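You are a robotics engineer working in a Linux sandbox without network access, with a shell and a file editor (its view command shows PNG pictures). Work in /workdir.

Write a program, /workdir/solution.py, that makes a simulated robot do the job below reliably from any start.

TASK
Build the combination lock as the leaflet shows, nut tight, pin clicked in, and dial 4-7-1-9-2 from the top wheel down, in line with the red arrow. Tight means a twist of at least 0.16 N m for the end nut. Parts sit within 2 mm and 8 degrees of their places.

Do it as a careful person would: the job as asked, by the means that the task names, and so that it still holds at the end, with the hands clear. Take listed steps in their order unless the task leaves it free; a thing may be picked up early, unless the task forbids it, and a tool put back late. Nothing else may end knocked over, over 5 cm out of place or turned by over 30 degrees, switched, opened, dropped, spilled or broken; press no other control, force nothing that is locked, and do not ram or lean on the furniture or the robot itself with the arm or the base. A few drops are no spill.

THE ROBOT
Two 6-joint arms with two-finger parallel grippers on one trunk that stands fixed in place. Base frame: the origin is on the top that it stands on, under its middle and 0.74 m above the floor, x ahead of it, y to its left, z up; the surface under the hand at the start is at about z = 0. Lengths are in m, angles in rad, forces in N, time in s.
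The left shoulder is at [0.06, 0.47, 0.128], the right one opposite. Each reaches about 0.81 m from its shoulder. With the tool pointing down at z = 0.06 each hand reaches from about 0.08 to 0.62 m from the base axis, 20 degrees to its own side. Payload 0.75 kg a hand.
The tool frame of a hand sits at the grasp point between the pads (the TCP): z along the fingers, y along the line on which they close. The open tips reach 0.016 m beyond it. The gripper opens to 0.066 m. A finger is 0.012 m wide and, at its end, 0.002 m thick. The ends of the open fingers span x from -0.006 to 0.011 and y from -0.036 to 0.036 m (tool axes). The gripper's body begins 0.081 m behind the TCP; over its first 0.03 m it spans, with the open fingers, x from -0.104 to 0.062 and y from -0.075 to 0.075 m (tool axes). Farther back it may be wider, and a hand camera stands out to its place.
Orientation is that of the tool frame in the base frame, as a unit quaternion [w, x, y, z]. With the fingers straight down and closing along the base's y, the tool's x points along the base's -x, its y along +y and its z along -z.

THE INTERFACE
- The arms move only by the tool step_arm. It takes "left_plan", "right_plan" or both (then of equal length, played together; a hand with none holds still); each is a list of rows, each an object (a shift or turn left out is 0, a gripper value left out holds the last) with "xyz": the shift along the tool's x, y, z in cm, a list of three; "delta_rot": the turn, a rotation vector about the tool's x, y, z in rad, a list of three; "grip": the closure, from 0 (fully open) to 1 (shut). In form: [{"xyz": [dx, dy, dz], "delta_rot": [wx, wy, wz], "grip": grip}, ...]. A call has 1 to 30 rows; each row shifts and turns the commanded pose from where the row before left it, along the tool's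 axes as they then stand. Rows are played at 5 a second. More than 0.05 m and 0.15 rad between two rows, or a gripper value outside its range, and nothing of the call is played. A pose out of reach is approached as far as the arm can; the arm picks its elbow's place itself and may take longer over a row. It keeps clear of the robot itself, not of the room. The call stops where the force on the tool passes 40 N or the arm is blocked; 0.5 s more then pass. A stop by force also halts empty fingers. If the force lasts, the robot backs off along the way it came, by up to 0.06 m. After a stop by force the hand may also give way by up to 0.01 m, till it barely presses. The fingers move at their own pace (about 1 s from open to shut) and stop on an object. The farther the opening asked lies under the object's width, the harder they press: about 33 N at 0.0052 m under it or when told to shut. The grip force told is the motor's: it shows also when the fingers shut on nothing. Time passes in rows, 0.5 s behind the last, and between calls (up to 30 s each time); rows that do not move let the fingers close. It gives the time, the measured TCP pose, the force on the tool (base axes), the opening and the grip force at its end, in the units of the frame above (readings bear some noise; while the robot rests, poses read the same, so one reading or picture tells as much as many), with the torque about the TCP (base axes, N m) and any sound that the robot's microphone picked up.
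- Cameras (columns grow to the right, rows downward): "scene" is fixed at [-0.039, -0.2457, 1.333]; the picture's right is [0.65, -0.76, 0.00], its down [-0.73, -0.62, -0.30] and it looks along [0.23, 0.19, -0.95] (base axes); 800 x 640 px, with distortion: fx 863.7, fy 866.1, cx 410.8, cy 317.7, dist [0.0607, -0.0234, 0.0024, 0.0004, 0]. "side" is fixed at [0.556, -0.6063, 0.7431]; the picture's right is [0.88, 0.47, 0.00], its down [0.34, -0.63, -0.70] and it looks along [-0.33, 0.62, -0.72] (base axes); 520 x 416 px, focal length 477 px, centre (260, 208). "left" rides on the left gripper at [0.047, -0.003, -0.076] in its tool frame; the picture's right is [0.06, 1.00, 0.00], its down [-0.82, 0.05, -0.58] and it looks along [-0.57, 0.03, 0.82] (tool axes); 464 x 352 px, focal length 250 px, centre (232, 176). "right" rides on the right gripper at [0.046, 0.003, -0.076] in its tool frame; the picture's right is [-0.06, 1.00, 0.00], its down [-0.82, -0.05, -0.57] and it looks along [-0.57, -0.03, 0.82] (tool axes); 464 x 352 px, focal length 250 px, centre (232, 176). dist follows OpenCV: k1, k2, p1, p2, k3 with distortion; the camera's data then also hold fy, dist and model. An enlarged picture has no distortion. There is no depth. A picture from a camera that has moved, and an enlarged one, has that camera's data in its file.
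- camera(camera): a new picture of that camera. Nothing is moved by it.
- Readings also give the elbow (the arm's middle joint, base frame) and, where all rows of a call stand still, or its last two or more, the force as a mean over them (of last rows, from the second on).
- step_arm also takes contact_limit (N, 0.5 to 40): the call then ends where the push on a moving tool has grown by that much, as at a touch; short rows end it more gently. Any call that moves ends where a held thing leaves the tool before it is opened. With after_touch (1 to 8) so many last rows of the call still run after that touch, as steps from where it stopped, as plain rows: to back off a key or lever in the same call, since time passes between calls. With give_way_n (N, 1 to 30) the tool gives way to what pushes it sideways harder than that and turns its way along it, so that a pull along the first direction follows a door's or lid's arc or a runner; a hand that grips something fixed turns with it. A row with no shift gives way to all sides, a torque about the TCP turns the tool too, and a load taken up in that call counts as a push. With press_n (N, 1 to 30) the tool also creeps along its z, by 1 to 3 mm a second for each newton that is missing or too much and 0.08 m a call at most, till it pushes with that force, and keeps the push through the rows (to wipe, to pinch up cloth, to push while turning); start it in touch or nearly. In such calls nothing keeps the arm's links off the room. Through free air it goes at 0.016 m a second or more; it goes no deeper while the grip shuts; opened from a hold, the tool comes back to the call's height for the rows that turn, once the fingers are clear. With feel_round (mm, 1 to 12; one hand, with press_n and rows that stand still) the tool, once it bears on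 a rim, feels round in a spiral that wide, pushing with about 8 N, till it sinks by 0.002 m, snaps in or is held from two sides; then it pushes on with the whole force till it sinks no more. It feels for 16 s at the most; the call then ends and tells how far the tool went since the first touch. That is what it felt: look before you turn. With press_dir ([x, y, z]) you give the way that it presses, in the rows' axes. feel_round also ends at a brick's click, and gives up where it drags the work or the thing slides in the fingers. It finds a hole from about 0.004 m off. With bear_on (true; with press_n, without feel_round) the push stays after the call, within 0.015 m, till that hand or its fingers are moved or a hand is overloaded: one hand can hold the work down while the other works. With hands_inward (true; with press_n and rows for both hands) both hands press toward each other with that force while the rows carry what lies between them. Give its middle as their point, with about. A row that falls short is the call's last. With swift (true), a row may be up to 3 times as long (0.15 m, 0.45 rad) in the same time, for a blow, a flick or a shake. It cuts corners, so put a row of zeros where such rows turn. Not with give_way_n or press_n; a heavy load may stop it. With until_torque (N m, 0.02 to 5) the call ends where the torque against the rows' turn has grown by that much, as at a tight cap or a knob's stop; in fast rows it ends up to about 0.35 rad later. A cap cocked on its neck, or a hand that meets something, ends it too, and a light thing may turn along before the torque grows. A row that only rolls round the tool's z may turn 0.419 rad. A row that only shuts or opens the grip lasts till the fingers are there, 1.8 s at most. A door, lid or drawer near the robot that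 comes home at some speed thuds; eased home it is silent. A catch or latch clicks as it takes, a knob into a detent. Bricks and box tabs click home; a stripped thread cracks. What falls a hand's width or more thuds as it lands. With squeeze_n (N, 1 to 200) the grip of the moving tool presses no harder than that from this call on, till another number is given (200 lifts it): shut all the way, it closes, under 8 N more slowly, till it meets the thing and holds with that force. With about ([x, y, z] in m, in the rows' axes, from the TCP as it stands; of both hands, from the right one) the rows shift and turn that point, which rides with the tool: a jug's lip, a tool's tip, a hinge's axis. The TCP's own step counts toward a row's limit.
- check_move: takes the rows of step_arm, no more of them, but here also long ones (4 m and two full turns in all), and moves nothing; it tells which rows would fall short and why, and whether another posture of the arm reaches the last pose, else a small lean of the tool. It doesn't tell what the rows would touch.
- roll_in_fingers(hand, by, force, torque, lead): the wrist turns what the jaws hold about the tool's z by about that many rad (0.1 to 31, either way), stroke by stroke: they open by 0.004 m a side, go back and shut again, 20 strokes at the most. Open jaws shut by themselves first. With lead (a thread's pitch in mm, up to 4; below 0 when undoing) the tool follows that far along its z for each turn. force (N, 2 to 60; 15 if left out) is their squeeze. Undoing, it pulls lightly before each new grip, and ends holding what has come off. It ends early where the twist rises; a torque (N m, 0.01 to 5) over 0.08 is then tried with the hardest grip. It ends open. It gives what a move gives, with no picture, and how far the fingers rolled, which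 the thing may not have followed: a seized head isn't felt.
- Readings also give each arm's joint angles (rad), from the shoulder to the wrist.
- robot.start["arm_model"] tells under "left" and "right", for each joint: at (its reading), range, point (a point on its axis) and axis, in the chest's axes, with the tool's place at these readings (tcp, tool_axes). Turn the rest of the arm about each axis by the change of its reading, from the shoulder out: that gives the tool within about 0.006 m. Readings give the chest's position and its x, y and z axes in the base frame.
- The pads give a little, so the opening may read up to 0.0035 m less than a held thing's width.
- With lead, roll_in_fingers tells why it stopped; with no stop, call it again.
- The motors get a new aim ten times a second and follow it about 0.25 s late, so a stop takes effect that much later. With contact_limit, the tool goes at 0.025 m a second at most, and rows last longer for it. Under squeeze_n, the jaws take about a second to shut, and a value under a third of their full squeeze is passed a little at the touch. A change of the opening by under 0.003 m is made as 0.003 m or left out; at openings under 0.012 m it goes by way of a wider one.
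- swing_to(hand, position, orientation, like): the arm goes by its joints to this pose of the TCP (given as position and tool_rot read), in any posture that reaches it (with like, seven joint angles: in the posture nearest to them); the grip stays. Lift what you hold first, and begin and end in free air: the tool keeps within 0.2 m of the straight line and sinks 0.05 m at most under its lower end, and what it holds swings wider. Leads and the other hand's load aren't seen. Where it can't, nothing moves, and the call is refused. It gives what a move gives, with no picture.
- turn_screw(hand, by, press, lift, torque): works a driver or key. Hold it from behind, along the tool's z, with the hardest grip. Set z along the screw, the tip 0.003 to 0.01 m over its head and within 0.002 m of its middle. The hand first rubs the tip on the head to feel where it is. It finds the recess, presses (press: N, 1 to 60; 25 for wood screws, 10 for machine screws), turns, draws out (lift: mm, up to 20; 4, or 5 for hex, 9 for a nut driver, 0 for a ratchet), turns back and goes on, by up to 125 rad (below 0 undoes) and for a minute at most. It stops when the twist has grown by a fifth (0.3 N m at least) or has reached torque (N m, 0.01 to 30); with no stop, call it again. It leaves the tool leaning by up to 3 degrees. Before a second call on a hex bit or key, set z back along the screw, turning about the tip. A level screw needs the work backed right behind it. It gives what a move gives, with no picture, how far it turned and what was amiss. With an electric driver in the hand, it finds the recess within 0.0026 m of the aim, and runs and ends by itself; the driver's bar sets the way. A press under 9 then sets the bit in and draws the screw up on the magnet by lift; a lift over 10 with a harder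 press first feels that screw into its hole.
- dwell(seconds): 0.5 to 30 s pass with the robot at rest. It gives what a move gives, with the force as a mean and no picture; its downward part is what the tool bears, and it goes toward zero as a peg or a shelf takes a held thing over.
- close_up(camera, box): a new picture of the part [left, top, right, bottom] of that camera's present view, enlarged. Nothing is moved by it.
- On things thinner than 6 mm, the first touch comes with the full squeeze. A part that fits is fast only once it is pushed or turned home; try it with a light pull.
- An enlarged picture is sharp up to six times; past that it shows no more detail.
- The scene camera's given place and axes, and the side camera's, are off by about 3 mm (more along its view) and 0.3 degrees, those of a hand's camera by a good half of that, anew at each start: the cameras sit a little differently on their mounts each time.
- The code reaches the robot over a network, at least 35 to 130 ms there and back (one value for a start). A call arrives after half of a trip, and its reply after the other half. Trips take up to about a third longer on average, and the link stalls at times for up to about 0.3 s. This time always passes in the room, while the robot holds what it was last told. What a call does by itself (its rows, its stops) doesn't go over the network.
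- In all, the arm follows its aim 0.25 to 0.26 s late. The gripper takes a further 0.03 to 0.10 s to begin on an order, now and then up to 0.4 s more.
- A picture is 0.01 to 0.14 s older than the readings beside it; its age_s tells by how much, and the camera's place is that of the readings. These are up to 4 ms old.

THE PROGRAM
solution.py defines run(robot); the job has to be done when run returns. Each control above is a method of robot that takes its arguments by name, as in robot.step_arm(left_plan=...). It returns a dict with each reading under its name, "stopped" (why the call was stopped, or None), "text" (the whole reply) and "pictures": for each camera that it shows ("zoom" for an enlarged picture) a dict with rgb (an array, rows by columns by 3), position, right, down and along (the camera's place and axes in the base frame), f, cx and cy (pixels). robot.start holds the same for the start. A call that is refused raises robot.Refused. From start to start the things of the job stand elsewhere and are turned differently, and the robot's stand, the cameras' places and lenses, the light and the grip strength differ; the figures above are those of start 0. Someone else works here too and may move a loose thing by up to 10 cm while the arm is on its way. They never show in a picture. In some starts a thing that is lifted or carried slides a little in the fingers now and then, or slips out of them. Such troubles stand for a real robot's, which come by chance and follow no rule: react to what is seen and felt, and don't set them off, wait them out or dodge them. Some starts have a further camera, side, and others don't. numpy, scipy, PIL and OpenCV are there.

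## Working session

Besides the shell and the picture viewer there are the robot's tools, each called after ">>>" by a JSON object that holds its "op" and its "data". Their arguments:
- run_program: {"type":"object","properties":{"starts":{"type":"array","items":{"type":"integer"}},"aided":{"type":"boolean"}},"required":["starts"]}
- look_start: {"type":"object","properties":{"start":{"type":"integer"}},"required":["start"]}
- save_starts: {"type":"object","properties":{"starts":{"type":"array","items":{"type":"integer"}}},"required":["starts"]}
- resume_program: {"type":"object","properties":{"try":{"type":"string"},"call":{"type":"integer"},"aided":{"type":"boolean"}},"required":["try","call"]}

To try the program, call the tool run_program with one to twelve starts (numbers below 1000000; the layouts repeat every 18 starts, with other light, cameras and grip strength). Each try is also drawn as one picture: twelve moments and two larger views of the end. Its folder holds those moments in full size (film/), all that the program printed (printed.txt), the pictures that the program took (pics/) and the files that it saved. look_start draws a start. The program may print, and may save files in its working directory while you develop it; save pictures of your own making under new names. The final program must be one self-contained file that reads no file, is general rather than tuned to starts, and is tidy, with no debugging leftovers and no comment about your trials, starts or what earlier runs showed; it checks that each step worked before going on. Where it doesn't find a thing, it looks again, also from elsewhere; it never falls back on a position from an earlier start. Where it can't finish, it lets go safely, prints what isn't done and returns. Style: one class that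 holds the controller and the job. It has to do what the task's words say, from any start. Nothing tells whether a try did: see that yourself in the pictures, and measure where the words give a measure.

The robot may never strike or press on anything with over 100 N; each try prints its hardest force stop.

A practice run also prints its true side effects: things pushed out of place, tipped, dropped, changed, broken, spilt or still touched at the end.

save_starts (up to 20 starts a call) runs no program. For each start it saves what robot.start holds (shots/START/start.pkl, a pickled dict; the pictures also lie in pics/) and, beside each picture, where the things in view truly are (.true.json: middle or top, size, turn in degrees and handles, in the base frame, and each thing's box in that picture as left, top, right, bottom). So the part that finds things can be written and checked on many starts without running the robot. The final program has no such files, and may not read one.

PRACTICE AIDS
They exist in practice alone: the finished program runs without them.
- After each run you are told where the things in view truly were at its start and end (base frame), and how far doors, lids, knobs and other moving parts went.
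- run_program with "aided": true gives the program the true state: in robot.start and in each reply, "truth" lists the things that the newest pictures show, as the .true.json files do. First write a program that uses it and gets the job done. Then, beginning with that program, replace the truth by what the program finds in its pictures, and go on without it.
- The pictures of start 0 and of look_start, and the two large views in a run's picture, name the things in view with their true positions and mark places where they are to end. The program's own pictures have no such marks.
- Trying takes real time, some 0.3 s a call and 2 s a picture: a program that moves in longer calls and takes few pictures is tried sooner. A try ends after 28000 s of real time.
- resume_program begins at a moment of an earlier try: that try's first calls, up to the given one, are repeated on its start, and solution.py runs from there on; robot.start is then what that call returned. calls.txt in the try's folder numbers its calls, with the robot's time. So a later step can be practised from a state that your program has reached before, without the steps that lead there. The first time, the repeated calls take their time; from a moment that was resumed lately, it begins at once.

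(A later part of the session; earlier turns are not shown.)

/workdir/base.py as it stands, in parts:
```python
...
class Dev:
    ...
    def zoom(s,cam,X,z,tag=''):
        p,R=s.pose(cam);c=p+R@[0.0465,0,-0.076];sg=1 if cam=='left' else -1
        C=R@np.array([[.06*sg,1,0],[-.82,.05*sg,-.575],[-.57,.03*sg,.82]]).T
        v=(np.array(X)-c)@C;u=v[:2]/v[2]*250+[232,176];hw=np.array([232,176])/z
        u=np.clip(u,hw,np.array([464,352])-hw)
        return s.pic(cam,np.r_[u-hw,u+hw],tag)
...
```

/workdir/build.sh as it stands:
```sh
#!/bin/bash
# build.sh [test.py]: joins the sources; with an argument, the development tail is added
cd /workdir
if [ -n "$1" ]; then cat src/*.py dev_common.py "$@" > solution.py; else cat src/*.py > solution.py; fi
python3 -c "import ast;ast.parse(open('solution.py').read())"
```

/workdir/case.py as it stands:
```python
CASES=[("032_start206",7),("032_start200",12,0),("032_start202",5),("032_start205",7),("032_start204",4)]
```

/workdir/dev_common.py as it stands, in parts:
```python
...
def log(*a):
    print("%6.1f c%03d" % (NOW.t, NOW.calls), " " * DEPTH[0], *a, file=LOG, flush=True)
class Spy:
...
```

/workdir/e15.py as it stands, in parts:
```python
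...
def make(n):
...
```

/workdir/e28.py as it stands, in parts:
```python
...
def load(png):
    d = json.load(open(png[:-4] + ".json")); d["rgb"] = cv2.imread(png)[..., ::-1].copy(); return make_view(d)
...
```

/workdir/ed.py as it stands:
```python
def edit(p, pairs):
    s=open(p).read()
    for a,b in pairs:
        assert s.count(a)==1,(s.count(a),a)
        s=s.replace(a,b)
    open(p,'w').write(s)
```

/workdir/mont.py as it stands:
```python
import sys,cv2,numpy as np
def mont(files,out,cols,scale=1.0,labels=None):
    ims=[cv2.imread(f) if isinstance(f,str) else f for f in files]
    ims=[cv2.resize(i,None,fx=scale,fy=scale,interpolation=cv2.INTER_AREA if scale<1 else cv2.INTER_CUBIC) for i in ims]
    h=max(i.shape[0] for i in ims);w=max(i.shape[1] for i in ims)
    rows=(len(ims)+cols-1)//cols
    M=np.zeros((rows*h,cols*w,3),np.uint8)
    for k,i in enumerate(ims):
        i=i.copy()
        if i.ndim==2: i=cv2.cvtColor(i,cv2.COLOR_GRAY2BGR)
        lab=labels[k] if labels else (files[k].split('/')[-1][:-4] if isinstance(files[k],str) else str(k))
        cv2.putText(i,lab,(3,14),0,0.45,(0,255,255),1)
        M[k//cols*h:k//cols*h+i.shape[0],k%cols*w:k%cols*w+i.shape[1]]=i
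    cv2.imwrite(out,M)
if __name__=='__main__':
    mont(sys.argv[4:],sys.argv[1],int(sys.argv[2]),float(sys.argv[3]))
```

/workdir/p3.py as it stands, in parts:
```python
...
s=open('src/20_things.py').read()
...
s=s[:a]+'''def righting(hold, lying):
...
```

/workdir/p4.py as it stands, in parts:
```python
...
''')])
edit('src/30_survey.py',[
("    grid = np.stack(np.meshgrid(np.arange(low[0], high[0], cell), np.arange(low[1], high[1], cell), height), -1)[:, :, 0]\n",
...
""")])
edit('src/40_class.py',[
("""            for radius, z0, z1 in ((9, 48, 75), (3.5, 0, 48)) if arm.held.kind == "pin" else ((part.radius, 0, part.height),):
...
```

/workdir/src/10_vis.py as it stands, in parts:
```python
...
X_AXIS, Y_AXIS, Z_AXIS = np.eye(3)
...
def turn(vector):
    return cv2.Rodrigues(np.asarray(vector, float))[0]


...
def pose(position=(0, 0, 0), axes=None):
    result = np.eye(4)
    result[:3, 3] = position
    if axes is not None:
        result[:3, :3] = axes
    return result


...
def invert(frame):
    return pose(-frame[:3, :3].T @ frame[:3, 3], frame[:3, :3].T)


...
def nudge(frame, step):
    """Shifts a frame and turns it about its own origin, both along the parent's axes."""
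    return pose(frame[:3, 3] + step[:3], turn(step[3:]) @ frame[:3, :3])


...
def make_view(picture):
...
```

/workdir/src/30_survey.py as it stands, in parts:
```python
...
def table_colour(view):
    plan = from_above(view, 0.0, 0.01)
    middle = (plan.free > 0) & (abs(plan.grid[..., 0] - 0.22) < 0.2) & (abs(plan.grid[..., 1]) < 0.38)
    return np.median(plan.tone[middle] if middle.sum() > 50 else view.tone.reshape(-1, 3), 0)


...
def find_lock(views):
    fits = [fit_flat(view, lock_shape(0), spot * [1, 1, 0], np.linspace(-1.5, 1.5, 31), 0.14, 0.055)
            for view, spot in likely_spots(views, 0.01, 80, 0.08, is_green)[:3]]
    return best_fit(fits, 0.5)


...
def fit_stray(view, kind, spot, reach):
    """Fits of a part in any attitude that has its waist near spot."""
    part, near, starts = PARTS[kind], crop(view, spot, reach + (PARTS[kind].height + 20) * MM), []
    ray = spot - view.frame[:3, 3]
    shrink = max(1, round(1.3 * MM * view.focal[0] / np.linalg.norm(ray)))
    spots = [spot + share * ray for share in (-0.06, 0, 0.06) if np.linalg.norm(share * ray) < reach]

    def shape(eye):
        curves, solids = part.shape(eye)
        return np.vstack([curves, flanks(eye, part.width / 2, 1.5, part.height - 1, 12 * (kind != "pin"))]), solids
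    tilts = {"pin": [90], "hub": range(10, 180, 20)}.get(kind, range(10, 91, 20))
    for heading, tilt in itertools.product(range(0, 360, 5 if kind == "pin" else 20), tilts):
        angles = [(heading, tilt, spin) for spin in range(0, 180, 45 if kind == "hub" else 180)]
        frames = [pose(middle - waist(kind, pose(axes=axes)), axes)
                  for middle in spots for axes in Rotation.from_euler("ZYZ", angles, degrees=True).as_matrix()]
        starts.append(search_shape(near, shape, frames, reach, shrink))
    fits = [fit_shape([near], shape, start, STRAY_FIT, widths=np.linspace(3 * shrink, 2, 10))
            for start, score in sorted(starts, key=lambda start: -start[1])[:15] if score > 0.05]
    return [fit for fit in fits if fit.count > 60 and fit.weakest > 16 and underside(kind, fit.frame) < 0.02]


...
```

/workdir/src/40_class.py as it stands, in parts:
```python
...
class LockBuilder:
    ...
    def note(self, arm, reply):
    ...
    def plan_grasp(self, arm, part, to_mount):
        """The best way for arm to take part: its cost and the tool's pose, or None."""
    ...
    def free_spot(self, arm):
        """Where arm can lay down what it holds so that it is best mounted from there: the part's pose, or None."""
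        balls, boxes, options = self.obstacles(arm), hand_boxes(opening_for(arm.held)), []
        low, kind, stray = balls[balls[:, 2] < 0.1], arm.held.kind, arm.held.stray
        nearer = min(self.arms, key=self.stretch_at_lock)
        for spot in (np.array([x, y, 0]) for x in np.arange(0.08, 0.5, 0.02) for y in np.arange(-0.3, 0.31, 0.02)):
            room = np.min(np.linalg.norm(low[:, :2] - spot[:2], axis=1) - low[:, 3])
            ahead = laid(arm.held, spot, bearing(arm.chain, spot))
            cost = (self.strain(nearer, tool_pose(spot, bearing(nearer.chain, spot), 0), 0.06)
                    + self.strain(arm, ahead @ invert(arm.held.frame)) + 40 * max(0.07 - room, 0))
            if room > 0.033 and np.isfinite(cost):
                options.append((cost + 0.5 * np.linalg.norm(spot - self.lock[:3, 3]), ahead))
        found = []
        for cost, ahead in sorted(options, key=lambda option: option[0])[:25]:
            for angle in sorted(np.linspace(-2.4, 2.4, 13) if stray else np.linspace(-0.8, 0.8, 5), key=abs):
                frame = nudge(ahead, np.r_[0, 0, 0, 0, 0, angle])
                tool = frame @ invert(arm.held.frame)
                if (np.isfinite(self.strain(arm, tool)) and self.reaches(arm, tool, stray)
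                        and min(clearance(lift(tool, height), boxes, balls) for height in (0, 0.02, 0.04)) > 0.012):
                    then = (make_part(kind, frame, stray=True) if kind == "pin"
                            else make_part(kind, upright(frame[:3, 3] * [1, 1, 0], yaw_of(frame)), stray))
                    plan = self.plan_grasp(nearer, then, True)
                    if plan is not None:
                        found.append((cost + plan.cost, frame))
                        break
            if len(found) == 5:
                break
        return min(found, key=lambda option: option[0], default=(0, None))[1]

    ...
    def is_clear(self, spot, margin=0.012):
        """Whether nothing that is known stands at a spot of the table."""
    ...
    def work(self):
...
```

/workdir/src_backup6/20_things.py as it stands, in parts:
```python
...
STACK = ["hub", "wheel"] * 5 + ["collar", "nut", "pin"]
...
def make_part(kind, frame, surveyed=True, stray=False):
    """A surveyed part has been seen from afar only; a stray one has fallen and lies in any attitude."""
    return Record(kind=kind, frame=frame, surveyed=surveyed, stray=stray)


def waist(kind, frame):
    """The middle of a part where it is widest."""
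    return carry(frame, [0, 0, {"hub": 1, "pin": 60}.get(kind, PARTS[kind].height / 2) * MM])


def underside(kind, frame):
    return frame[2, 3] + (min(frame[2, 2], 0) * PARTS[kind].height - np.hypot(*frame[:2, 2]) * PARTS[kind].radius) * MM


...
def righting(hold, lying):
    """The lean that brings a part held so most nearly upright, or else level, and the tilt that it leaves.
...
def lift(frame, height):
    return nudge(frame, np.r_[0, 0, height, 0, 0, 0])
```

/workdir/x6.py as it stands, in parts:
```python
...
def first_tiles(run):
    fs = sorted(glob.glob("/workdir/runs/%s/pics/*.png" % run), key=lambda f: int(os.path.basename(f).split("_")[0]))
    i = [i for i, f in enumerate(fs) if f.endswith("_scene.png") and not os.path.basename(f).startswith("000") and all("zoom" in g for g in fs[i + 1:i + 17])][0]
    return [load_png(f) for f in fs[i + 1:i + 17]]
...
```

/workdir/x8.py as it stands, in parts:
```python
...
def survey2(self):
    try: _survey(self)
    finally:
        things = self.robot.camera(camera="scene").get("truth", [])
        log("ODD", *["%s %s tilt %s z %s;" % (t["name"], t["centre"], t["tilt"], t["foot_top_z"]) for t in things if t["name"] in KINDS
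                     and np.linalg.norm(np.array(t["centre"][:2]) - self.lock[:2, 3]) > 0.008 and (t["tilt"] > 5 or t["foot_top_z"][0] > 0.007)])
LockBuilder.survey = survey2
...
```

View /workdir/runs/049_start322/film.png

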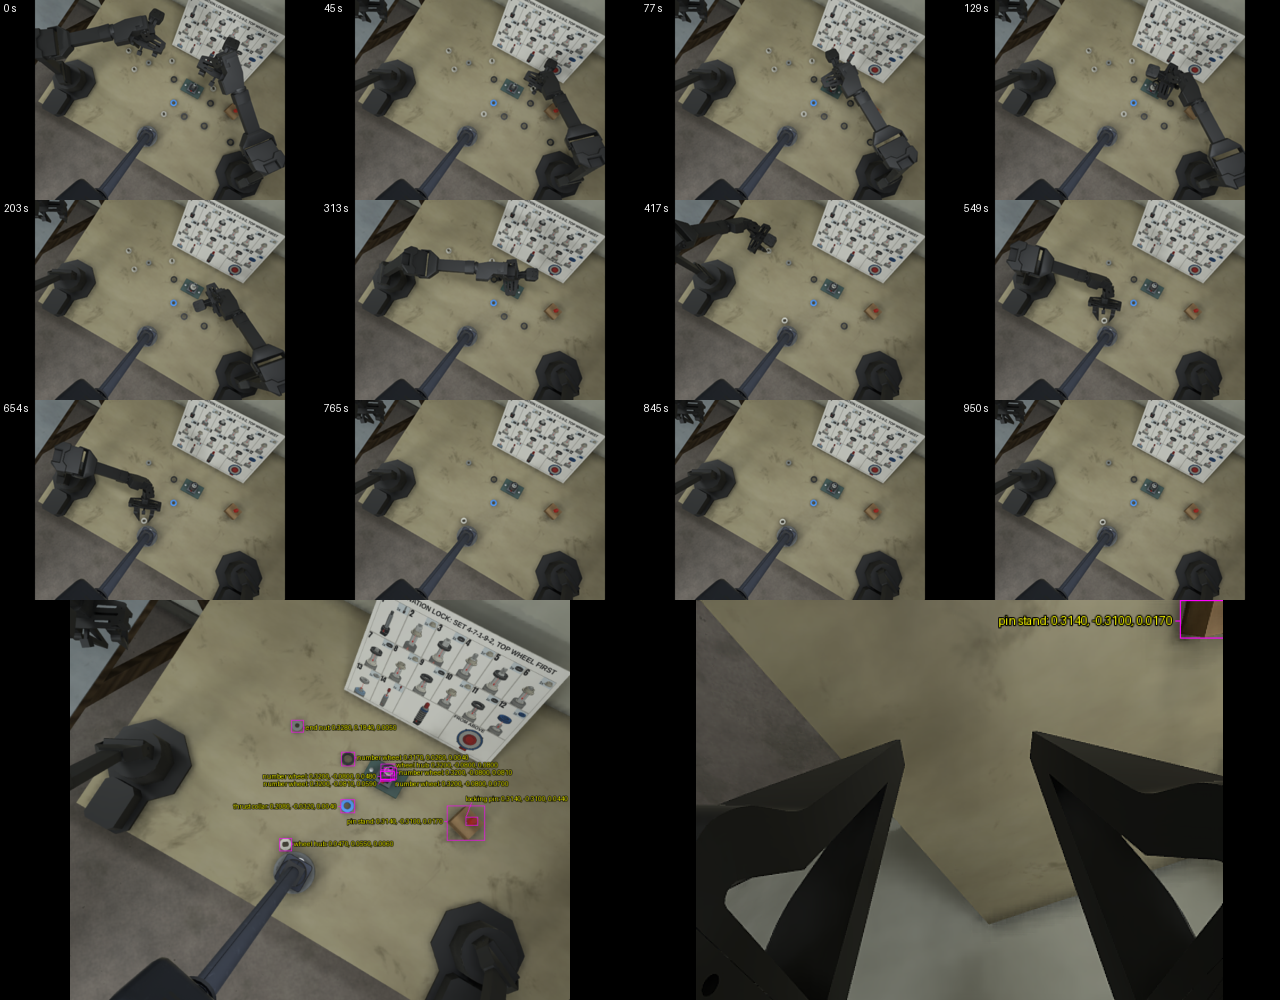

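```bash
cd /workdir && python3 - <<'E'
import glob,json,os,numpy as np
fs=sorted(glob.glob('runs/049_start322/pics/*zoom.png'),key=lambda f:int(os.path.basename(f).split('_')[0]))
out=[]
for f in fs:
    d=json.load(open(f[:-4]+'.json')); p=d['position']
    if p[2]<0.3 and np.hypot(p[0],p[1])<0.22: out.append(f); print(f[-12:],np.round(p,3),np.round(d['along'],2))
os.system('python3 mont.py v/m.png 6 0.55 '+' '.join(out[-24:]))
E
sed -n 615,720p runs/049_start322/calls.txt | grep -v close_up | tr '\n' ';'
```

```text
284_zoom.png [ 0.086 -0.009  0.132] [ 0.57 -0.05 -0.82]
293_zoom.png [ 0.087 -0.007  0.13 ] [ 0.56 -0.05 -0.83]
466_zoom.png [ 0.151 -0.142  0.125] [ 0.27  0.53 -0.8 ]
467_zoom.png [ 0.151 -0.142  0.125] [ 0.27  0.53 -0.8 ]
470_zoom.png [ 0.126 -0.119  0.132] [ 0.56  0.16 -0.81]
471_zoom.png [ 0.126 -0.119  0.132] [ 0.56  0.16 -0.81]
480_zoom.png [ 0.126 -0.121  0.128] [ 0.56  0.15 -0.82]
642_zoom.png [0.082 0.067 0.144] [-0.12 -0.1  -0.99]
645_zoom.png [0.081 0.068 0.144] [-0.12 -0.11 -0.99]
692_zoom.png [0.114 0.1   0.104] [-0.69 -0.6  -0.41]
693_zoom.png [0.114 0.1   0.104] [-0.69 -0.6  -0.41]
697_zoom.png [0.082 0.054 0.144] [-0.15 -0.06 -0.99]
701_zoom.png [0.085 0.06  0.143] [-0.15 -0.05 -0.99]
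745_zoom.png [0.102 0.112 0.105] [-0.58 -0.71 -0.4 ]
746_zoom.png [0.102 0.112 0.105] [-0.58 -0.71 -0.4 ]
750_zoom.png [0.08  0.068 0.144] [-0.13 -0.11 -0.99]
753_zoom.png [0.079 0.07  0.14 ] [-0.13 -0.1  -0.99]
798_zoom.png [0.081 0.07  0.143] [-0.11 -0.1  -0.99]
801_zoom.png [0.082 0.062 0.14 ] [-0.15 -0.05 -0.99]
848_zoom.png [0.078 0.074 0.141] [-0.12 -0.1  -0.99]
851_zoom.png [0.078 0.071 0.142] [-0.13 -0.1  -0.99]
898_zoom.png [0.08  0.075 0.143] [-0.11 -0.09 -0.99]
938_zoom.png [0.056 0.064 0.15 ] [ 0.03  0.03 -1.  ]
977_zoom.png [0.072 0.078 0.142] [-0.12 -0.11 -0.99]
017_zoom.png [0.048 0.064 0.149] [ 0.02  0.03 -1.  ]
057_zoom.png [0.07  0.076 0.145] [-0.12 -0.09 -0.99]
066_zoom.png [0.07  0.072 0.14 ] [-0.13 -0.1  -0.99]
615 520.9 s step_arm;616 521.0 s camera;633 524.0 s camera;643 526.1 s check_move;644 532.9 s step_arm;645 533.7 s step_arm;648 536.8 s check_move;649 543.4 s step_arm;650 545.1 s step_arm;652 548.0 s check_move;653 549.2 s step_arm;655 552.9 s step_arm;656 554.0 s step_arm;657 555.2 s step_arm;658 556.2 s step_arm;659 557.6 s step_arm;660 558.1 s check_move;661 559.3 s step_arm;662 560.5 s step_arm;663 561.7 s step_arm;664 562.6 s step_arm;665 563.6 s step_arm;666 565.0 s step_arm;667 565.1 s check_move;668 570.9 s step_arm;669 571.0 s camera;686 574.2 s camera;696 576.4 s check_move;697 582.8 s step_arm;700 586.1 s check_move;701 592.7 s step_arm;702 594.6 s step_arm;704 597.6 s check_move;705 598.8 s step_arm;707 602.7 s step_arm;708 603.9 s step_arm;709 604.9 s step_arm;710 606.0 s step_arm;711 607.4 s step_arm;712 608.0 s check_move;713 609.2 s step_arm;714 610.4 s step_arm;715 611.8 s step_arm;716 612.7 s step_arm;717 614.1 s step_arm;718 615.5 s step_arm;719 615.6 s check_move;720 621.4 s step_arm;
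```

View /workdir/v/m.png

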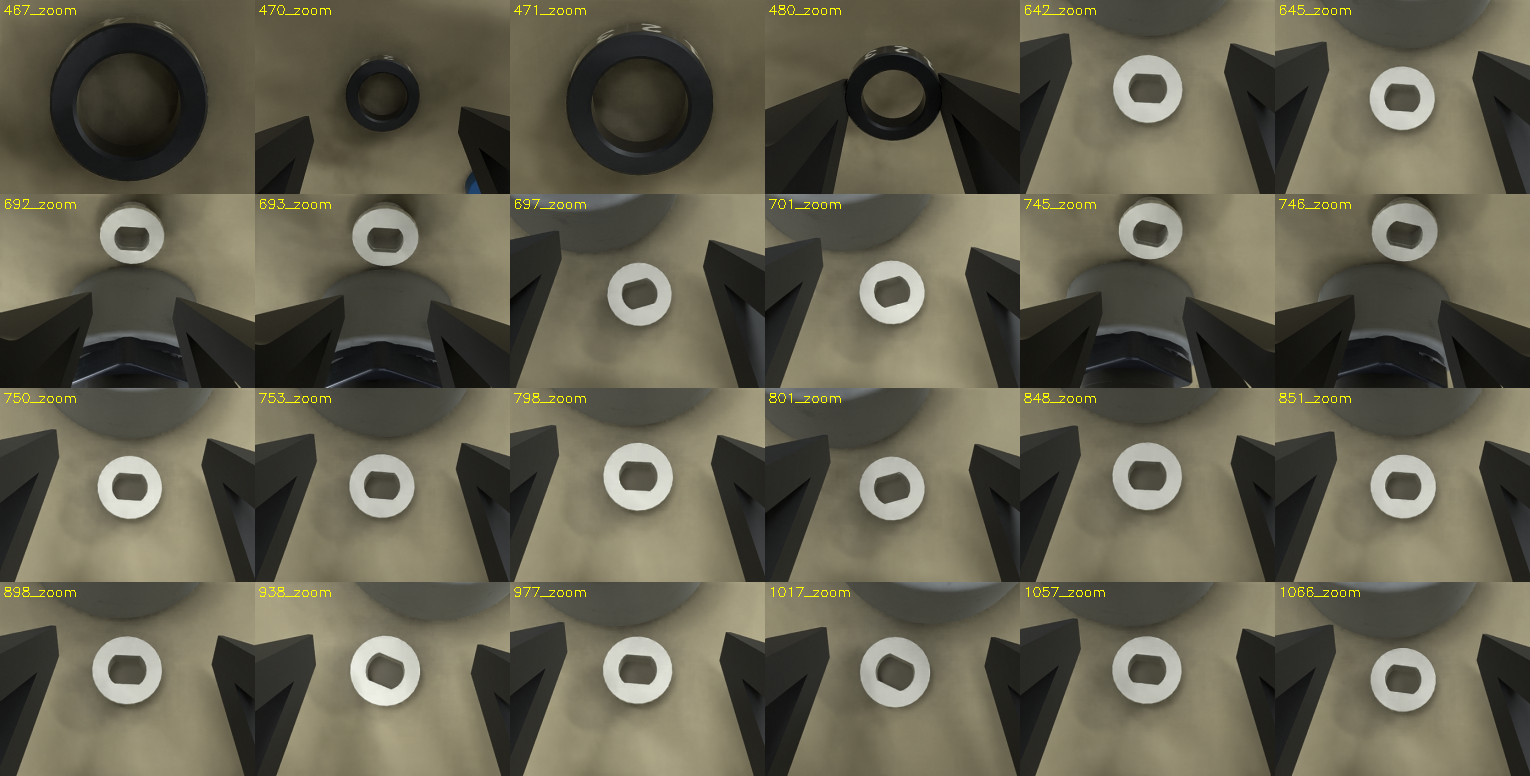

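```bash
cd /workdir && cat > e31.py <<'E'
from e15 import *
import time,sys
def trial(job,part):
    job.loose.append(part); out=''
    for a in job.arms: a.tried=[]
    plans=[p for p in (job.plan_grasp(a,part,False) for a in job.arms) if p is not None]
    job.loose.pop()
    if not plans: return 'NOPLAN%s'%part.frame[:2,3].round(2)
    p=min(plans,key=lambda p:p.cost); arm=p.arm
    arm.held=Record(kind=part.kind,stray=part.stray,frame=invert(p.tool)@part.frame,origin=part.frame)
    t=time.time(); s=job.free_spot(arm); r=righting(arm.held.frame,part.kind=='pin'); arm.held=None
    return '%s%s/%.1f/%.0fs'%(arm.name[0],'NOSPOT' if s is None else 'ok',abs(r[1]) if s is None else np.arccos(s[2,2]),time.time()-t)
def one(n):
    rng=np.random.default_rng(n); out=[]
    for k in range(8):
        job=make(n); job.count=2*int(rng.integers(0,5)); kind,tilt=[('hub',np.pi),('hub',np.pi),('wheel',np.pi/2),('pin',np.pi/2)][k%4]
        if kind=='pin': job.count=12
        for kd in STACK[:job.count+1]:
            c=[i for i,p in enumerate(job.loose) if p.kind==kd]
            if c: del job.loose[c[0]]
        while True:
            p=job.lock[:3,3]+np.r_[rng.normal(0,.12,2)+[-.06,0],0]
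            if job.is_clear(p,.04) and np.hypot(*p[:2])>.07 and all(np.linalg.norm(p-q.frame[:3,3])>.04 for q in job.loose): break
        if n==16 and k==0: p=np.array([.047,.055,0])
        R=turn([0,0,rng.uniform(-np.pi,np.pi)])@turn([0,tilt,0]); f=pose(p-waist(kind,pose(axes=R)),R); f=lift(f,-underside(kind,f))
        out.append(trial(job,make_part(kind,f,False,True)))
    return '%d '%n+' '.join(out)
if __name__=='__main__':
    with mp.Pool(2) as p: print('\n'.join(p.map(one,range(18))))
E
python3 e31.py
```

```text
0 lok/1.1/1s lok/1.1/1s lok/0.1/0s rok/1.6/1s rok/1.1/1s lok/1.1/1s lok/0.1/0s rok/1.6/1s
1 lok/1.1/1s lok/1.1/1s lok/0.3/1s lok/1.6/0s lok/1.1/1s lok/1.1/1s lok/0.1/1s lok/1.6/0s
2 rNOSPOT/1.1/1s lok/1.1/1s rok/0.8/1s rok/1.6/3s lok/1.1/1s rNOSPOT/1.1/1s rok/0.5/1s lok/1.6/1s
3 rok/1.1/1s rok/1.1/1s lok/0.1/1s rok/1.6/0s rok/1.1/1s lok/1.1/1s rok/0.3/1s rok/1.6/0s
4 rok/1.1/1s rok/1.1/1s lok/0.1/1s rok/1.6/0s rok/1.1/2s rok/1.1/1s rok/0.1/1s lok/1.6/1s
5 rNOSPOT/1.1/0s rNOSPOT/1.1/1s lok/0.1/1s lok/1.6/1s lNOSPOT/1.3/1s rNOSPOT/1.1/0s lok/0.9/1s rok/1.6/1s
6 rok/1.1/1s rok/1.1/1s lok/0.1/0s rok/1.6/1s rok/1.1/1s rok/1.1/1s rok/0.3/1s lok/1.6/1s
7 rNOSPOT/1.1/1s lok/1.1/1s lok/0.1/1s rok/1.6/1s rNOSPOT/1.1/1s lok/1.1/1s rok/0.3/0s lok/1.6/1s
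8 rok/1.1/1s rok/1.1/1s rok/0.5/0s rok/1.6/0s rok/1.1/1s rok/1.1/1s rok/1.2/0s rok/1.6/1s
9 rNOSPOT/1.1/1s lok/1.1/1s rok/0.1/1s lok/1.6/1s rNOSPOT/1.1/0s lok/1.1/1s lok/0.1/1s lok/1.6/1s
10 rok/1.1/1s lok/1.1/1s lok/0.1/1s rok/1.6/1s rok/1.1/1s rNOSPOT/1.1/1s lok/0.5/1s lok/1.6/1s
11 lok/1.1/1s rok/1.1/1s rok/0.1/0s lok/1.6/1s lok/1.1/1s rok/1.1/1s rok/0.5/0s rok/1.6/0s
12 rok/1.1/1s rok/1.1/1s rok/0.1/1s lok/1.6/1s lok/1.1/1s rok/1.1/1s rok/0.5/1s rok/1.6/0s
13 lok/1.1/1s rok/1.1/1s rok/0.1/1s lok/1.6/3s rok/1.1/1s lok/1.1/1s lok/0.1/0s rok/1.6/0s
14 rok/1.1/1s lNOSPOT/1.1/1s rok/0.3/1s rok/1.6/1s rok/1.1/1s rok/1.1/1s lok/0.1/0s lok/1.6/0s
15 rNOSPOT/1.1/1s lok/1.1/1s lok/0.1/1s lok/1.6/1s rNOSPOT/1.1/1s lok/1.1/1s rok/0.1/1s NOPLAN[0.09 0.07]
16 lok/1.1/1s rok/1.1/1s lok/0.1/0s rok/1.6/1s lNOSPOT/1.1/0s rok/1.1/1s rok/0.1/1s lok/1.6/0s
17 rok/1.1/1s lok/1.1/1s rok/0.3/0s lok/1.6/0s lok/1.1/1s lok/1.1/1s rok/0.1/0s rok/1.6/1s
```

```bash
cd /workdir && python3 - <<'E'
from ed import edit
edit('src/40_class.py',[("        for cost, ahead in sorted(options, key=lambda option: option[0])[:25]:\n","        for rank, (cost, ahead) in enumerate(sorted(options, key=lambda option: option[0])):\n"),
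("            if len(found) == 5:\n","            if len(found) == 5 or found and rank > 23:\n")])
E
python3 e31.py; sed -n 285,330p runs/049_start322/calls.txt | tr '\n' ';'
```

```text
0 lok/1.1/1s lok/1.1/1s lok/0.1/0s rok/1.6/1s rok/1.1/1s lok/1.1/1s lok/0.1/0s rok/1.6/1s
1 lok/1.1/1s lok/1.1/1s lok/0.3/1s lok/1.6/0s lok/1.1/1s lok/1.1/1s lok/0.1/1s lok/1.6/0s
2 rok/1.1/2s lok/1.1/1s rok/0.8/1s rok/1.6/3s lok/1.1/1s rok/1.1/1s rok/0.5/1s lok/1.6/1s
3 rok/1.1/1s rok/1.1/1s lok/0.1/1s rok/1.6/0s rok/1.1/1s lok/1.1/1s rok/0.3/1s rok/1.6/0s
4 rok/1.1/1s rok/1.1/1s lok/0.1/1s rok/1.6/0s rok/1.1/1s rok/1.1/1s rok/0.1/1s lok/1.6/1s
5 rok/1.1/1s rok/1.1/2s lok/0.1/1s lok/1.6/1s lNOSPOT/1.3/1s rok/1.1/1s lok/0.9/1s rok/1.6/1s
6 rok/1.1/1s rok/1.1/1s lok/0.1/0s rok/1.6/1s rok/1.1/1s rok/1.1/1s rok/0.3/1s lok/1.6/1s
7 rok/1.1/1s lok/1.1/1s lok/0.1/1s rok/1.6/1s rok/1.1/2s lok/1.1/1s rok/0.3/0s lok/1.6/1s
8 rok/1.1/1s rok/1.1/1s rok/0.5/0s rok/1.6/0s rok/1.1/1s rok/1.1/1s rok/1.2/0s rok/1.6/1s
9 rNOSPOT/1.1/3s lok/1.1/1s rok/0.1/1s lok/1.6/1s rNOSPOT/1.1/2s lok/1.1/1s lok/0.1/1s lok/1.6/1s
10 rok/1.1/1s lok/1.1/1s lok/0.1/1s rok/1.6/1s rok/1.1/1s rok/1.1/2s lok/0.5/1s lok/1.6/1s
11 lok/1.1/1s rok/1.1/1s rok/0.1/0s lok/1.6/1s lok/1.1/1s rok/1.1/1s rok/0.5/0s rok/1.6/0s
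12 rok/1.1/1s rok/1.1/1s rok/0.1/1s lok/1.6/1s lok/1.1/1s rok/1.1/1s rok/0.5/1s rok/1.6/0s
13 lok/1.1/1s rok/1.1/1s rok/0.1/1s lok/1.6/2s rok/1.1/1s lok/1.1/1s lok/0.1/0s rok/1.6/0s
14 rok/1.1/1s lok/1.1/2s rok/0.3/1s rok/1.6/1s rok/1.1/1s rok/1.1/1s lok/0.1/0s lok/1.6/0s
15 rok/1.1/3s lok/1.1/1s lok/0.1/1s lok/1.6/1s rok/1.1/2s lok/1.1/1s rok/0.1/1s NOPLAN[0.09 0.07]
16 lok/1.1/1s rok/1.1/1s lok/0.1/0s rok/1.6/1s lok/1.1/1s rok/1.1/1s rok/0.1/1s lok/1.6/0s
17 rok/1.1/1s lok/1.1/1s rok/0.3/0s lok/1.6/0s lok/1.1/1s lok/1.1/1s rok/0.1/0s rok/1.6/1s
285 179.0 s step_arm;286 180.0 s step_arm;287 181.2 s step_arm;288 182.4 s step_arm;289 182.4 s close_up;290 182.5 s close_up;291 183.3 s step_arm;292 184.5 s step_arm;293 185.5 s step_arm;294 186.7 s step_arm;295 188.0 s step_arm;296 189.1 s step_arm;297 190.3 s step_arm;298 191.5 s step_arm;299 192.5 s step_arm;300 194.4 s step_arm;301 194.5 s close_up;302 195.2 s check_move;303 198.2 s step_arm;304 198.3 s close_up;305 198.4 s close_up;306 198.8 s check_move;307 203.0 s step_arm;308 203.1 s close_up;309 203.2 s close_up;310 204.4 s step_arm;311 205.1 s step_arm;312 205.9 s step_arm;313 207.1 s step_arm;314 208.1 s step_arm;315 209.4 s step_arm;316 210.8 s step_arm;317 210.9 s close_up;318 211.1 s check_move;319 215.8 s step_arm;320 217.4 s step_arm;321 217.5 s close_up;322 217.6 s close_up;323 218.5 s step_arm;324 219.4 s step_arm;325 220.2 s step_arm;326 221.0 s step_arm;327 222.2 s step_arm;328 223.4 s step_arm;329 224.4 s step_arm;330 224.5 s close_up;
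```

>>> {"op": "save_starts", "data": {"starts": [322]}}

```text
shots/322: start.pkl, pics/000_scene.true.json, pics/000_right.true.json, pics/000_left.true.json, pics/000_side.true.json
```

```bash
cd /workdir && cat > x9.py <<'E'
def run(robot):
    start = pickle.load(open("/workdir/shots/%s/start.pkl" % TRY.split("start")[1], "rb"))
    job = LockBuilder(Record(start=start)); job.robot = Spy(robot); job.robot.start = start
    views = first_tiles(TRY); job.first_views = {(0.45, "scene"): views}
    for v in views: v.table = table_colour(make_view(start["pictures"]["scene"]))
    job.lock = job.arms[0].lock = job.arms[1].lock = find_lock(views); job.count = COUNT
    reply = job.robot.dwell(seconds=0.5)
    for arm in job.arms: job.note(arm, reply); arm.aim = arm.read
    for arm in job.arms:
        r = job.robot.swing_to(hand=arm.name, position=reply[arm.name + "_position"], orientation=reply[arm.name + "_tool_rot"])
    try: job.work()
    except Exception: log(traceback.format_exc()); print(traceback.format_exc()[-600:])
E
echo 'TRY, COUNT = "049_start322", 8' > case.py; ./build.sh t9.py x6.py x9.py case.py
```

```text
(no output)
```

>>> {"op": "resume_program", "data": {"try": "049_start322", "call": 615}}

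```text
start 322: the program ran to its end; ended at 1033 s after 485 calls; force stops 0; side effects: none; picture: runs/051_start322/film.png
truly, at the start (base frame, m): wheel hub middle [0.262, 0.233, 0.006], turned -128.0 degrees; number wheel middle [0.176, -0.371, 0.004], turned -63.0 degrees; wheel hub middle [0.398, 0.083, 0.006], turned 39.0 degrees; number wheel middle [0.174, -0.113, 0.004], turned -154.0 degrees; wheel hub middle [0.135, -0.017, 0.006], turned 35.0 degrees; number wheel middle [0.182, -0.222, 0.004], turned 52.0 degrees; wheel hub middle [0.335, 0.31, 0.006], turned -122.0 degrees; number wheel middle [0.299, -0.197, 0.004], turned 55.0 degrees; wheel hub middle [0.374, -0.174, 0.006], turned 39.0 degrees; number wheel middle [0.317, 0.026, 0.004], turned 59.0 degrees; thrust collar middle [0.208, -0.032, 0.004], turned -21.0 degrees; end nut middle [0.328, 0.184, 0.005], turned -63.0 degrees; locking pin middle [0.314, -0.31, 0.044], turned -107.0 degrees; combination lock body middle [0.318, -0.08, 0.063], turned -90.0 degrees; combination lock leaflet middle [0.571, -0.084, 0.133], turned -90.0 degrees; pin stand middle [0.314, -0.31, 0.017], turned -107.0 degrees
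truly, at the end (base frame, m): wheel hub middle [0.32, -0.08, 0.069], turned -92.0 degrees; number wheel middle [0.319, -0.08, 0.048], turned -160.0 degrees; wheel hub middle [0.32, -0.08, 0.091], turned -92.0 degrees; number wheel middle [0.32, -0.08, 0.07], turned -126.0 degrees; number wheel middle [0.32, -0.08, 0.081], turned 19.0 degrees; wheel hub middle [0.32, -0.08, 0.08], turned -92.0 degrees; number wheel middle [0.319, -0.08, 0.059], turned -52.0 degrees; number wheel middle [0.32, -0.08, 0.092], turned 123.0 degrees; thrust collar middle [0.32, -0.08, 0.101], turned -47.0 degrees; end nut middle [0.32, -0.08, 0.11], turned -98.0 degrees; locking pin middle [0.32, -0.08, 0.105], turned -86.0 degrees; pin stand middle [0.312, -0.311, 0.017], turned -107.0 degrees
```

```bash
cd /workdir && grep -vE "steer|settle" runs/051_start322/log.txt | cut -c1-200 | head -70
```

```text
 524.8 c003  survey
 524.8 c003   park left 0.4500
 526.1 c005    travel -> True z 238.5 miss [ 0.8  0.1  7.   0.5 -1.3 -0.2] sag [-1 -7 -7  1  2 -1] F [-4.3 -0.1 -5.2] gap 41.6
 527.4 c007    travel -> True z 245.4 miss [ 2.7  1.1  0.1  0.1  0.  -0.1] sag [  0  -2 -11   0   1  -1] F [ 0.4  2.1 -4.3] gap 41.6
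 527.4 c007   park right 0.4500
 528.6 c009    travel -> True z 238.7 miss [ 1.  -0.5  6.8 -0.5 -1.2  0.1] sag [-1 -6 -8  1  2 -2] F [-3.5  2.  -4.7] gap 45.5
 529.9 c011    travel -> True z 246.0 miss [ 1.7 -1.1 -0.5  0.  -0.  -0.2] sag [ -1  -2 -10   1   1   1] F [ 1.7  1.1 -3.1] gap 45.5
 529.9 c028   tiles -> (namespace(rgb=array([[[ 24,  22,  22],
        [ 25,  25,   scene
 529.9 c028   park left 0.4500
 529.9 c028   park right 0.4500
 529.9 c038   tiles -> (namespace(rgb=array([[[138, 138, 124],
        [132, 134, 1 side
 529.9 c038  survey -> None lock [320.1 -79.7 0.0] leaflet [476.0 -88.9 0.0] pin[314.5 -308.8 6.0] wheel[317.2 25.7 0.0] nut[328.7 183.6 0.0] hub[58.4 53.0 0.0] collar[208.2 -31.6 0.0]
 529.9 c039  sight_fingers -> None sup 0.83/80 d001 [-0.4   0.51  4.99 -0.42 -0.1   0.09]
 529.9 c040  sight_fingers -> None sup 0.90/80 d002 [-1.57  1.29 -0.47 -0.61 -0.63 -0.02]
 529.9 c040  add_part
 529.9 c040   fetch hub
 529.9 c040    best_grasp -> cost 3.08 right [58.4 53.0 0.0] lean 0.35
 529.9 c040    best_grasp -> cost 0.66 left [58.4 53.0 0.0] lean 0.55
 529.9 c040    pick left hub False
 529.9 c040     hover left hub False
 543.3 c043      travel -> True z 73.3 miss [-0.5 -2.   6.3 -1.2  0.1  0.2] sag [  1 -15 -11   8  -5  -5] F [0.  4.8 2.8] gap 35.7
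 543.3 c043     hover -> cost 0.66 
 543.3 c045      sight_stray -> True d003 waist [55.85 46.97 12.17] axis [ 0.02 -0.03 -1.  ] tilt 178 sup [0.81 0.52 0.82 0.81 0.46 0.8  0.81 0.8 ]
 543.3 c045     sight_part -> True sup 0.81/142 0.52/142 0.82/142 0.81/142 0.46/164 0.80/142 0.81/142 0.80/142 d004 res [ 0.15  0.07 -0.3   0.06 -0.02 -0.02] [55.8 47.0 13.2] yaw 30.3
 543.3 c045     hover left hub False
 554.5 c048      travel -> True z 79.0 miss [ 0.1  2.7 -0.8  0.4  0.2 -0.2] sag [ -2 -16  -7   4   3  -4] F [ 0.5 -1.2  2.9] gap 49.7
 554.5 c048     hover -> cost 12.27 
 554.5 c049      sight_stray -> True d005 waist [57.53 47.2  10.15] axis [-0.16 -0.03 -0.99] tilt 171 sup [0.79 0.79 0.79 0.79 0.63 0.8  0.79 0.79]
 554.5 c049     sight_part -> True sup 0.79/152 0.79/153 0.79/152 0.79/152 0.63/189 0.80/153 0.79/155 0.79/152 d006 res [ 0.15  0.07 -0.3   0.06 -0.02 -0.02] [57.7 47.2 11.1] yaw 165.8
 554.5 c049     hover left hub False
 558.6 c051      travel -> True z 76.6 miss [ 0.8 -0.2 -0.4  0.2  0.4  0.4] sag [ -4 -15  -7   6   3  -3] F [ 0.1 -1.8  3.3] gap 49.7
 558.6 c051     hover -> cost 14.69 
 558.6 c052      sight_stray -> True d007 waist [57.27 47.69  9.62] axis [-0.17 -0.04 -0.98] tilt 170 sup [0.75 0.75 0.76 0.61 0.73 0.75 0.61 0.76]
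 558.6 c052     sight_part -> True sup 0.75/152 0.75/152 0.76/152 0.61/189 0.73/153 0.75/152 0.61/189 0.76/150 d008 res [ 0.15  0.07 -0.3   0.06 -0.02 -0.02] [57.4 47.7 10.6] yaw -8.9
 564.2 c055     lower left [64.0 53.3 15.1] 0.0090 0.0110
 566.4 c057     lower -> -0.0010 
 567.4 c058     grip -> None gap 28.7 z 13.6
 568.8 c059    pick -> True 
 568.8 c059    lay_down left
 568.8 c059     free_spot -> [158.3 64.9 40.1] 
 578.2 c062     travel -> True z 73.2 miss [ 1.1 -0.8  3.7 -0.4 -0.2 -0.3] sag [ -4 -14 -15   4   9  -2] F [-5.1  6.5  3.3] gap 28.7
 578.2 c062     lower left [165.4 66.3 46.9]
 581.4 c065     lower -> -0.0012 
 581.4 c065     let_go left 0.0350
 582.4 c066      grip -> None gap 41.6 z 44.7
 583.7 c067    lay_down -> True 
 583.7 c067    best_grasp -> None 
 583.7 c067   empty_hands
 583.7 c067   survey
 583.7 c067    park left 0.4500
 592.4 c070     travel -> True z 251.9 miss [ 3.5  2.6 -6.4 -0.4  1.2 -0.2] sag [ -5   2 -14   4   2  -2] F [5.1 1.9 4. ] gap 41.6
 592.4 c070    park right 0.4500
 592.4 c087    tiles -> (namespace(rgb=array([[[ 22,  22,  23],
        [ 20,  20,   scene
 592.4 c087    park left 0.4500
 592.4 c087    park right 0.4500
 592.4 c097    tiles -> (namespace(rgb=array([[[142, 141, 128],
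        [134, 133, 1 side
 592.4 c097   survey -> None lock [320.1 -79.7 0.0] leaflet [476.0 -88.9 0.0] pin[314.5 -308.8 6.0] wheel[317.2 25.7 0.0] hub[189.0 74.0 0.0] nut[328.7 183.6 0.0] collar[208.2 -31.6 0.0]
 592.4 c097   fetch hub
 592.4 c097    best_grasp -> cost 0.35 right [189.0 74.0 0.0] lean 0.17
 592.4 c097    learn_lock right
 601.7 c099     travel -> True z 178.7 miss [ 3.3 -0.8  6.9  0.9 -0.8  0.2] sag [ -7 -14 -13   1  -3  -7] F [-3.7 -4.4 -1.3] gap 45.5
 601.7 c100     sight_lock -> [320.0 -79.7 -0.0] sup 0.83/199 0.83/199 d009 res [-0.   -0.   -0.01 -0.02  0.02  0.04] local [ 0.    0.   -0.02  0.   -0.01 -0.01]
 604.9 c102     travel -> True z 158.7 miss [-2.   0.7  2.   0.2 -0.  -0. ] sag [ -4 -17 -14   4  -1  -4] F [-4.2 -8.9 -2.1] gap 45.5
 604.9 c103     sight_lock -> [319.9 -79.9 0.0] sup 0.89/215 0.90/215 d010 res [-0.03  0.12 -0.04 -0.08  0.05  0.09] local [ 0.03 -0.12  0.01  0.08 -0.04 -0.05]
 609.1 c105     travel -> True z 163.2 miss [-2.4  0.2 -2.6 -0.1  0.1  0.2] sag [ -1 -17  -7   4  -5  -2] F [5.9 9.4 0.9] gap 45.5
 609.1 c106     sight_lock -> [319.7 -80.2 -0.3] sup 0.85/193 0.86/193 d011 res [0.12 0.21 0.61 0.11 0.06 0.21] local [-0.11 -0.25 -0.33 -0.04 -0.06 -0.09]
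```

```bash
cd /workdir && python3 - <<'E'
from ed import edit
edit('src/30_survey.py',[("    return [fit for fit in fits if fit.count > 60 and","""    for fit in fits:
        axis = fit.frame[:3, 2]
        if abs(axis[2]) > 0.97:  # it lies on a face
            fit.frame = nudge(fit.frame, np.r_[0, 0, 0, np.cross(axis, Z_AXIS) * np.sign(axis[2])])
    return [fit for fit in fits if fit.count > 60 and""")])
E
sed -i 's/job.lock\[:2, 3\]) > 0.008/job.lock[:2, 3]) > 0.014/; s/self.lock\[:2, 3\]) > 0.008/self.lock[:2, 3]) > 0.014/' x8.py; ./build.sh t9.py x8.py
cat > sum2.sh <<'E'
#!/bin/bash
for s in runs/$1_start*; do echo "== $s $(cat $s/printed.txt | cut -c1-200)"; grep -E "INJECT [a-z]+ row|ODD .|sight_stray|'stopped'|free_spot -> None" $s/log.txt | sed -E "s/ +/ /g; s/ sup .*//; s/; the commanded.*//" | cut -c1-140 | uniq -f2 | head -${2:-20}; done
E
chmod +x sum2.sh
```

```text
(no output)
```

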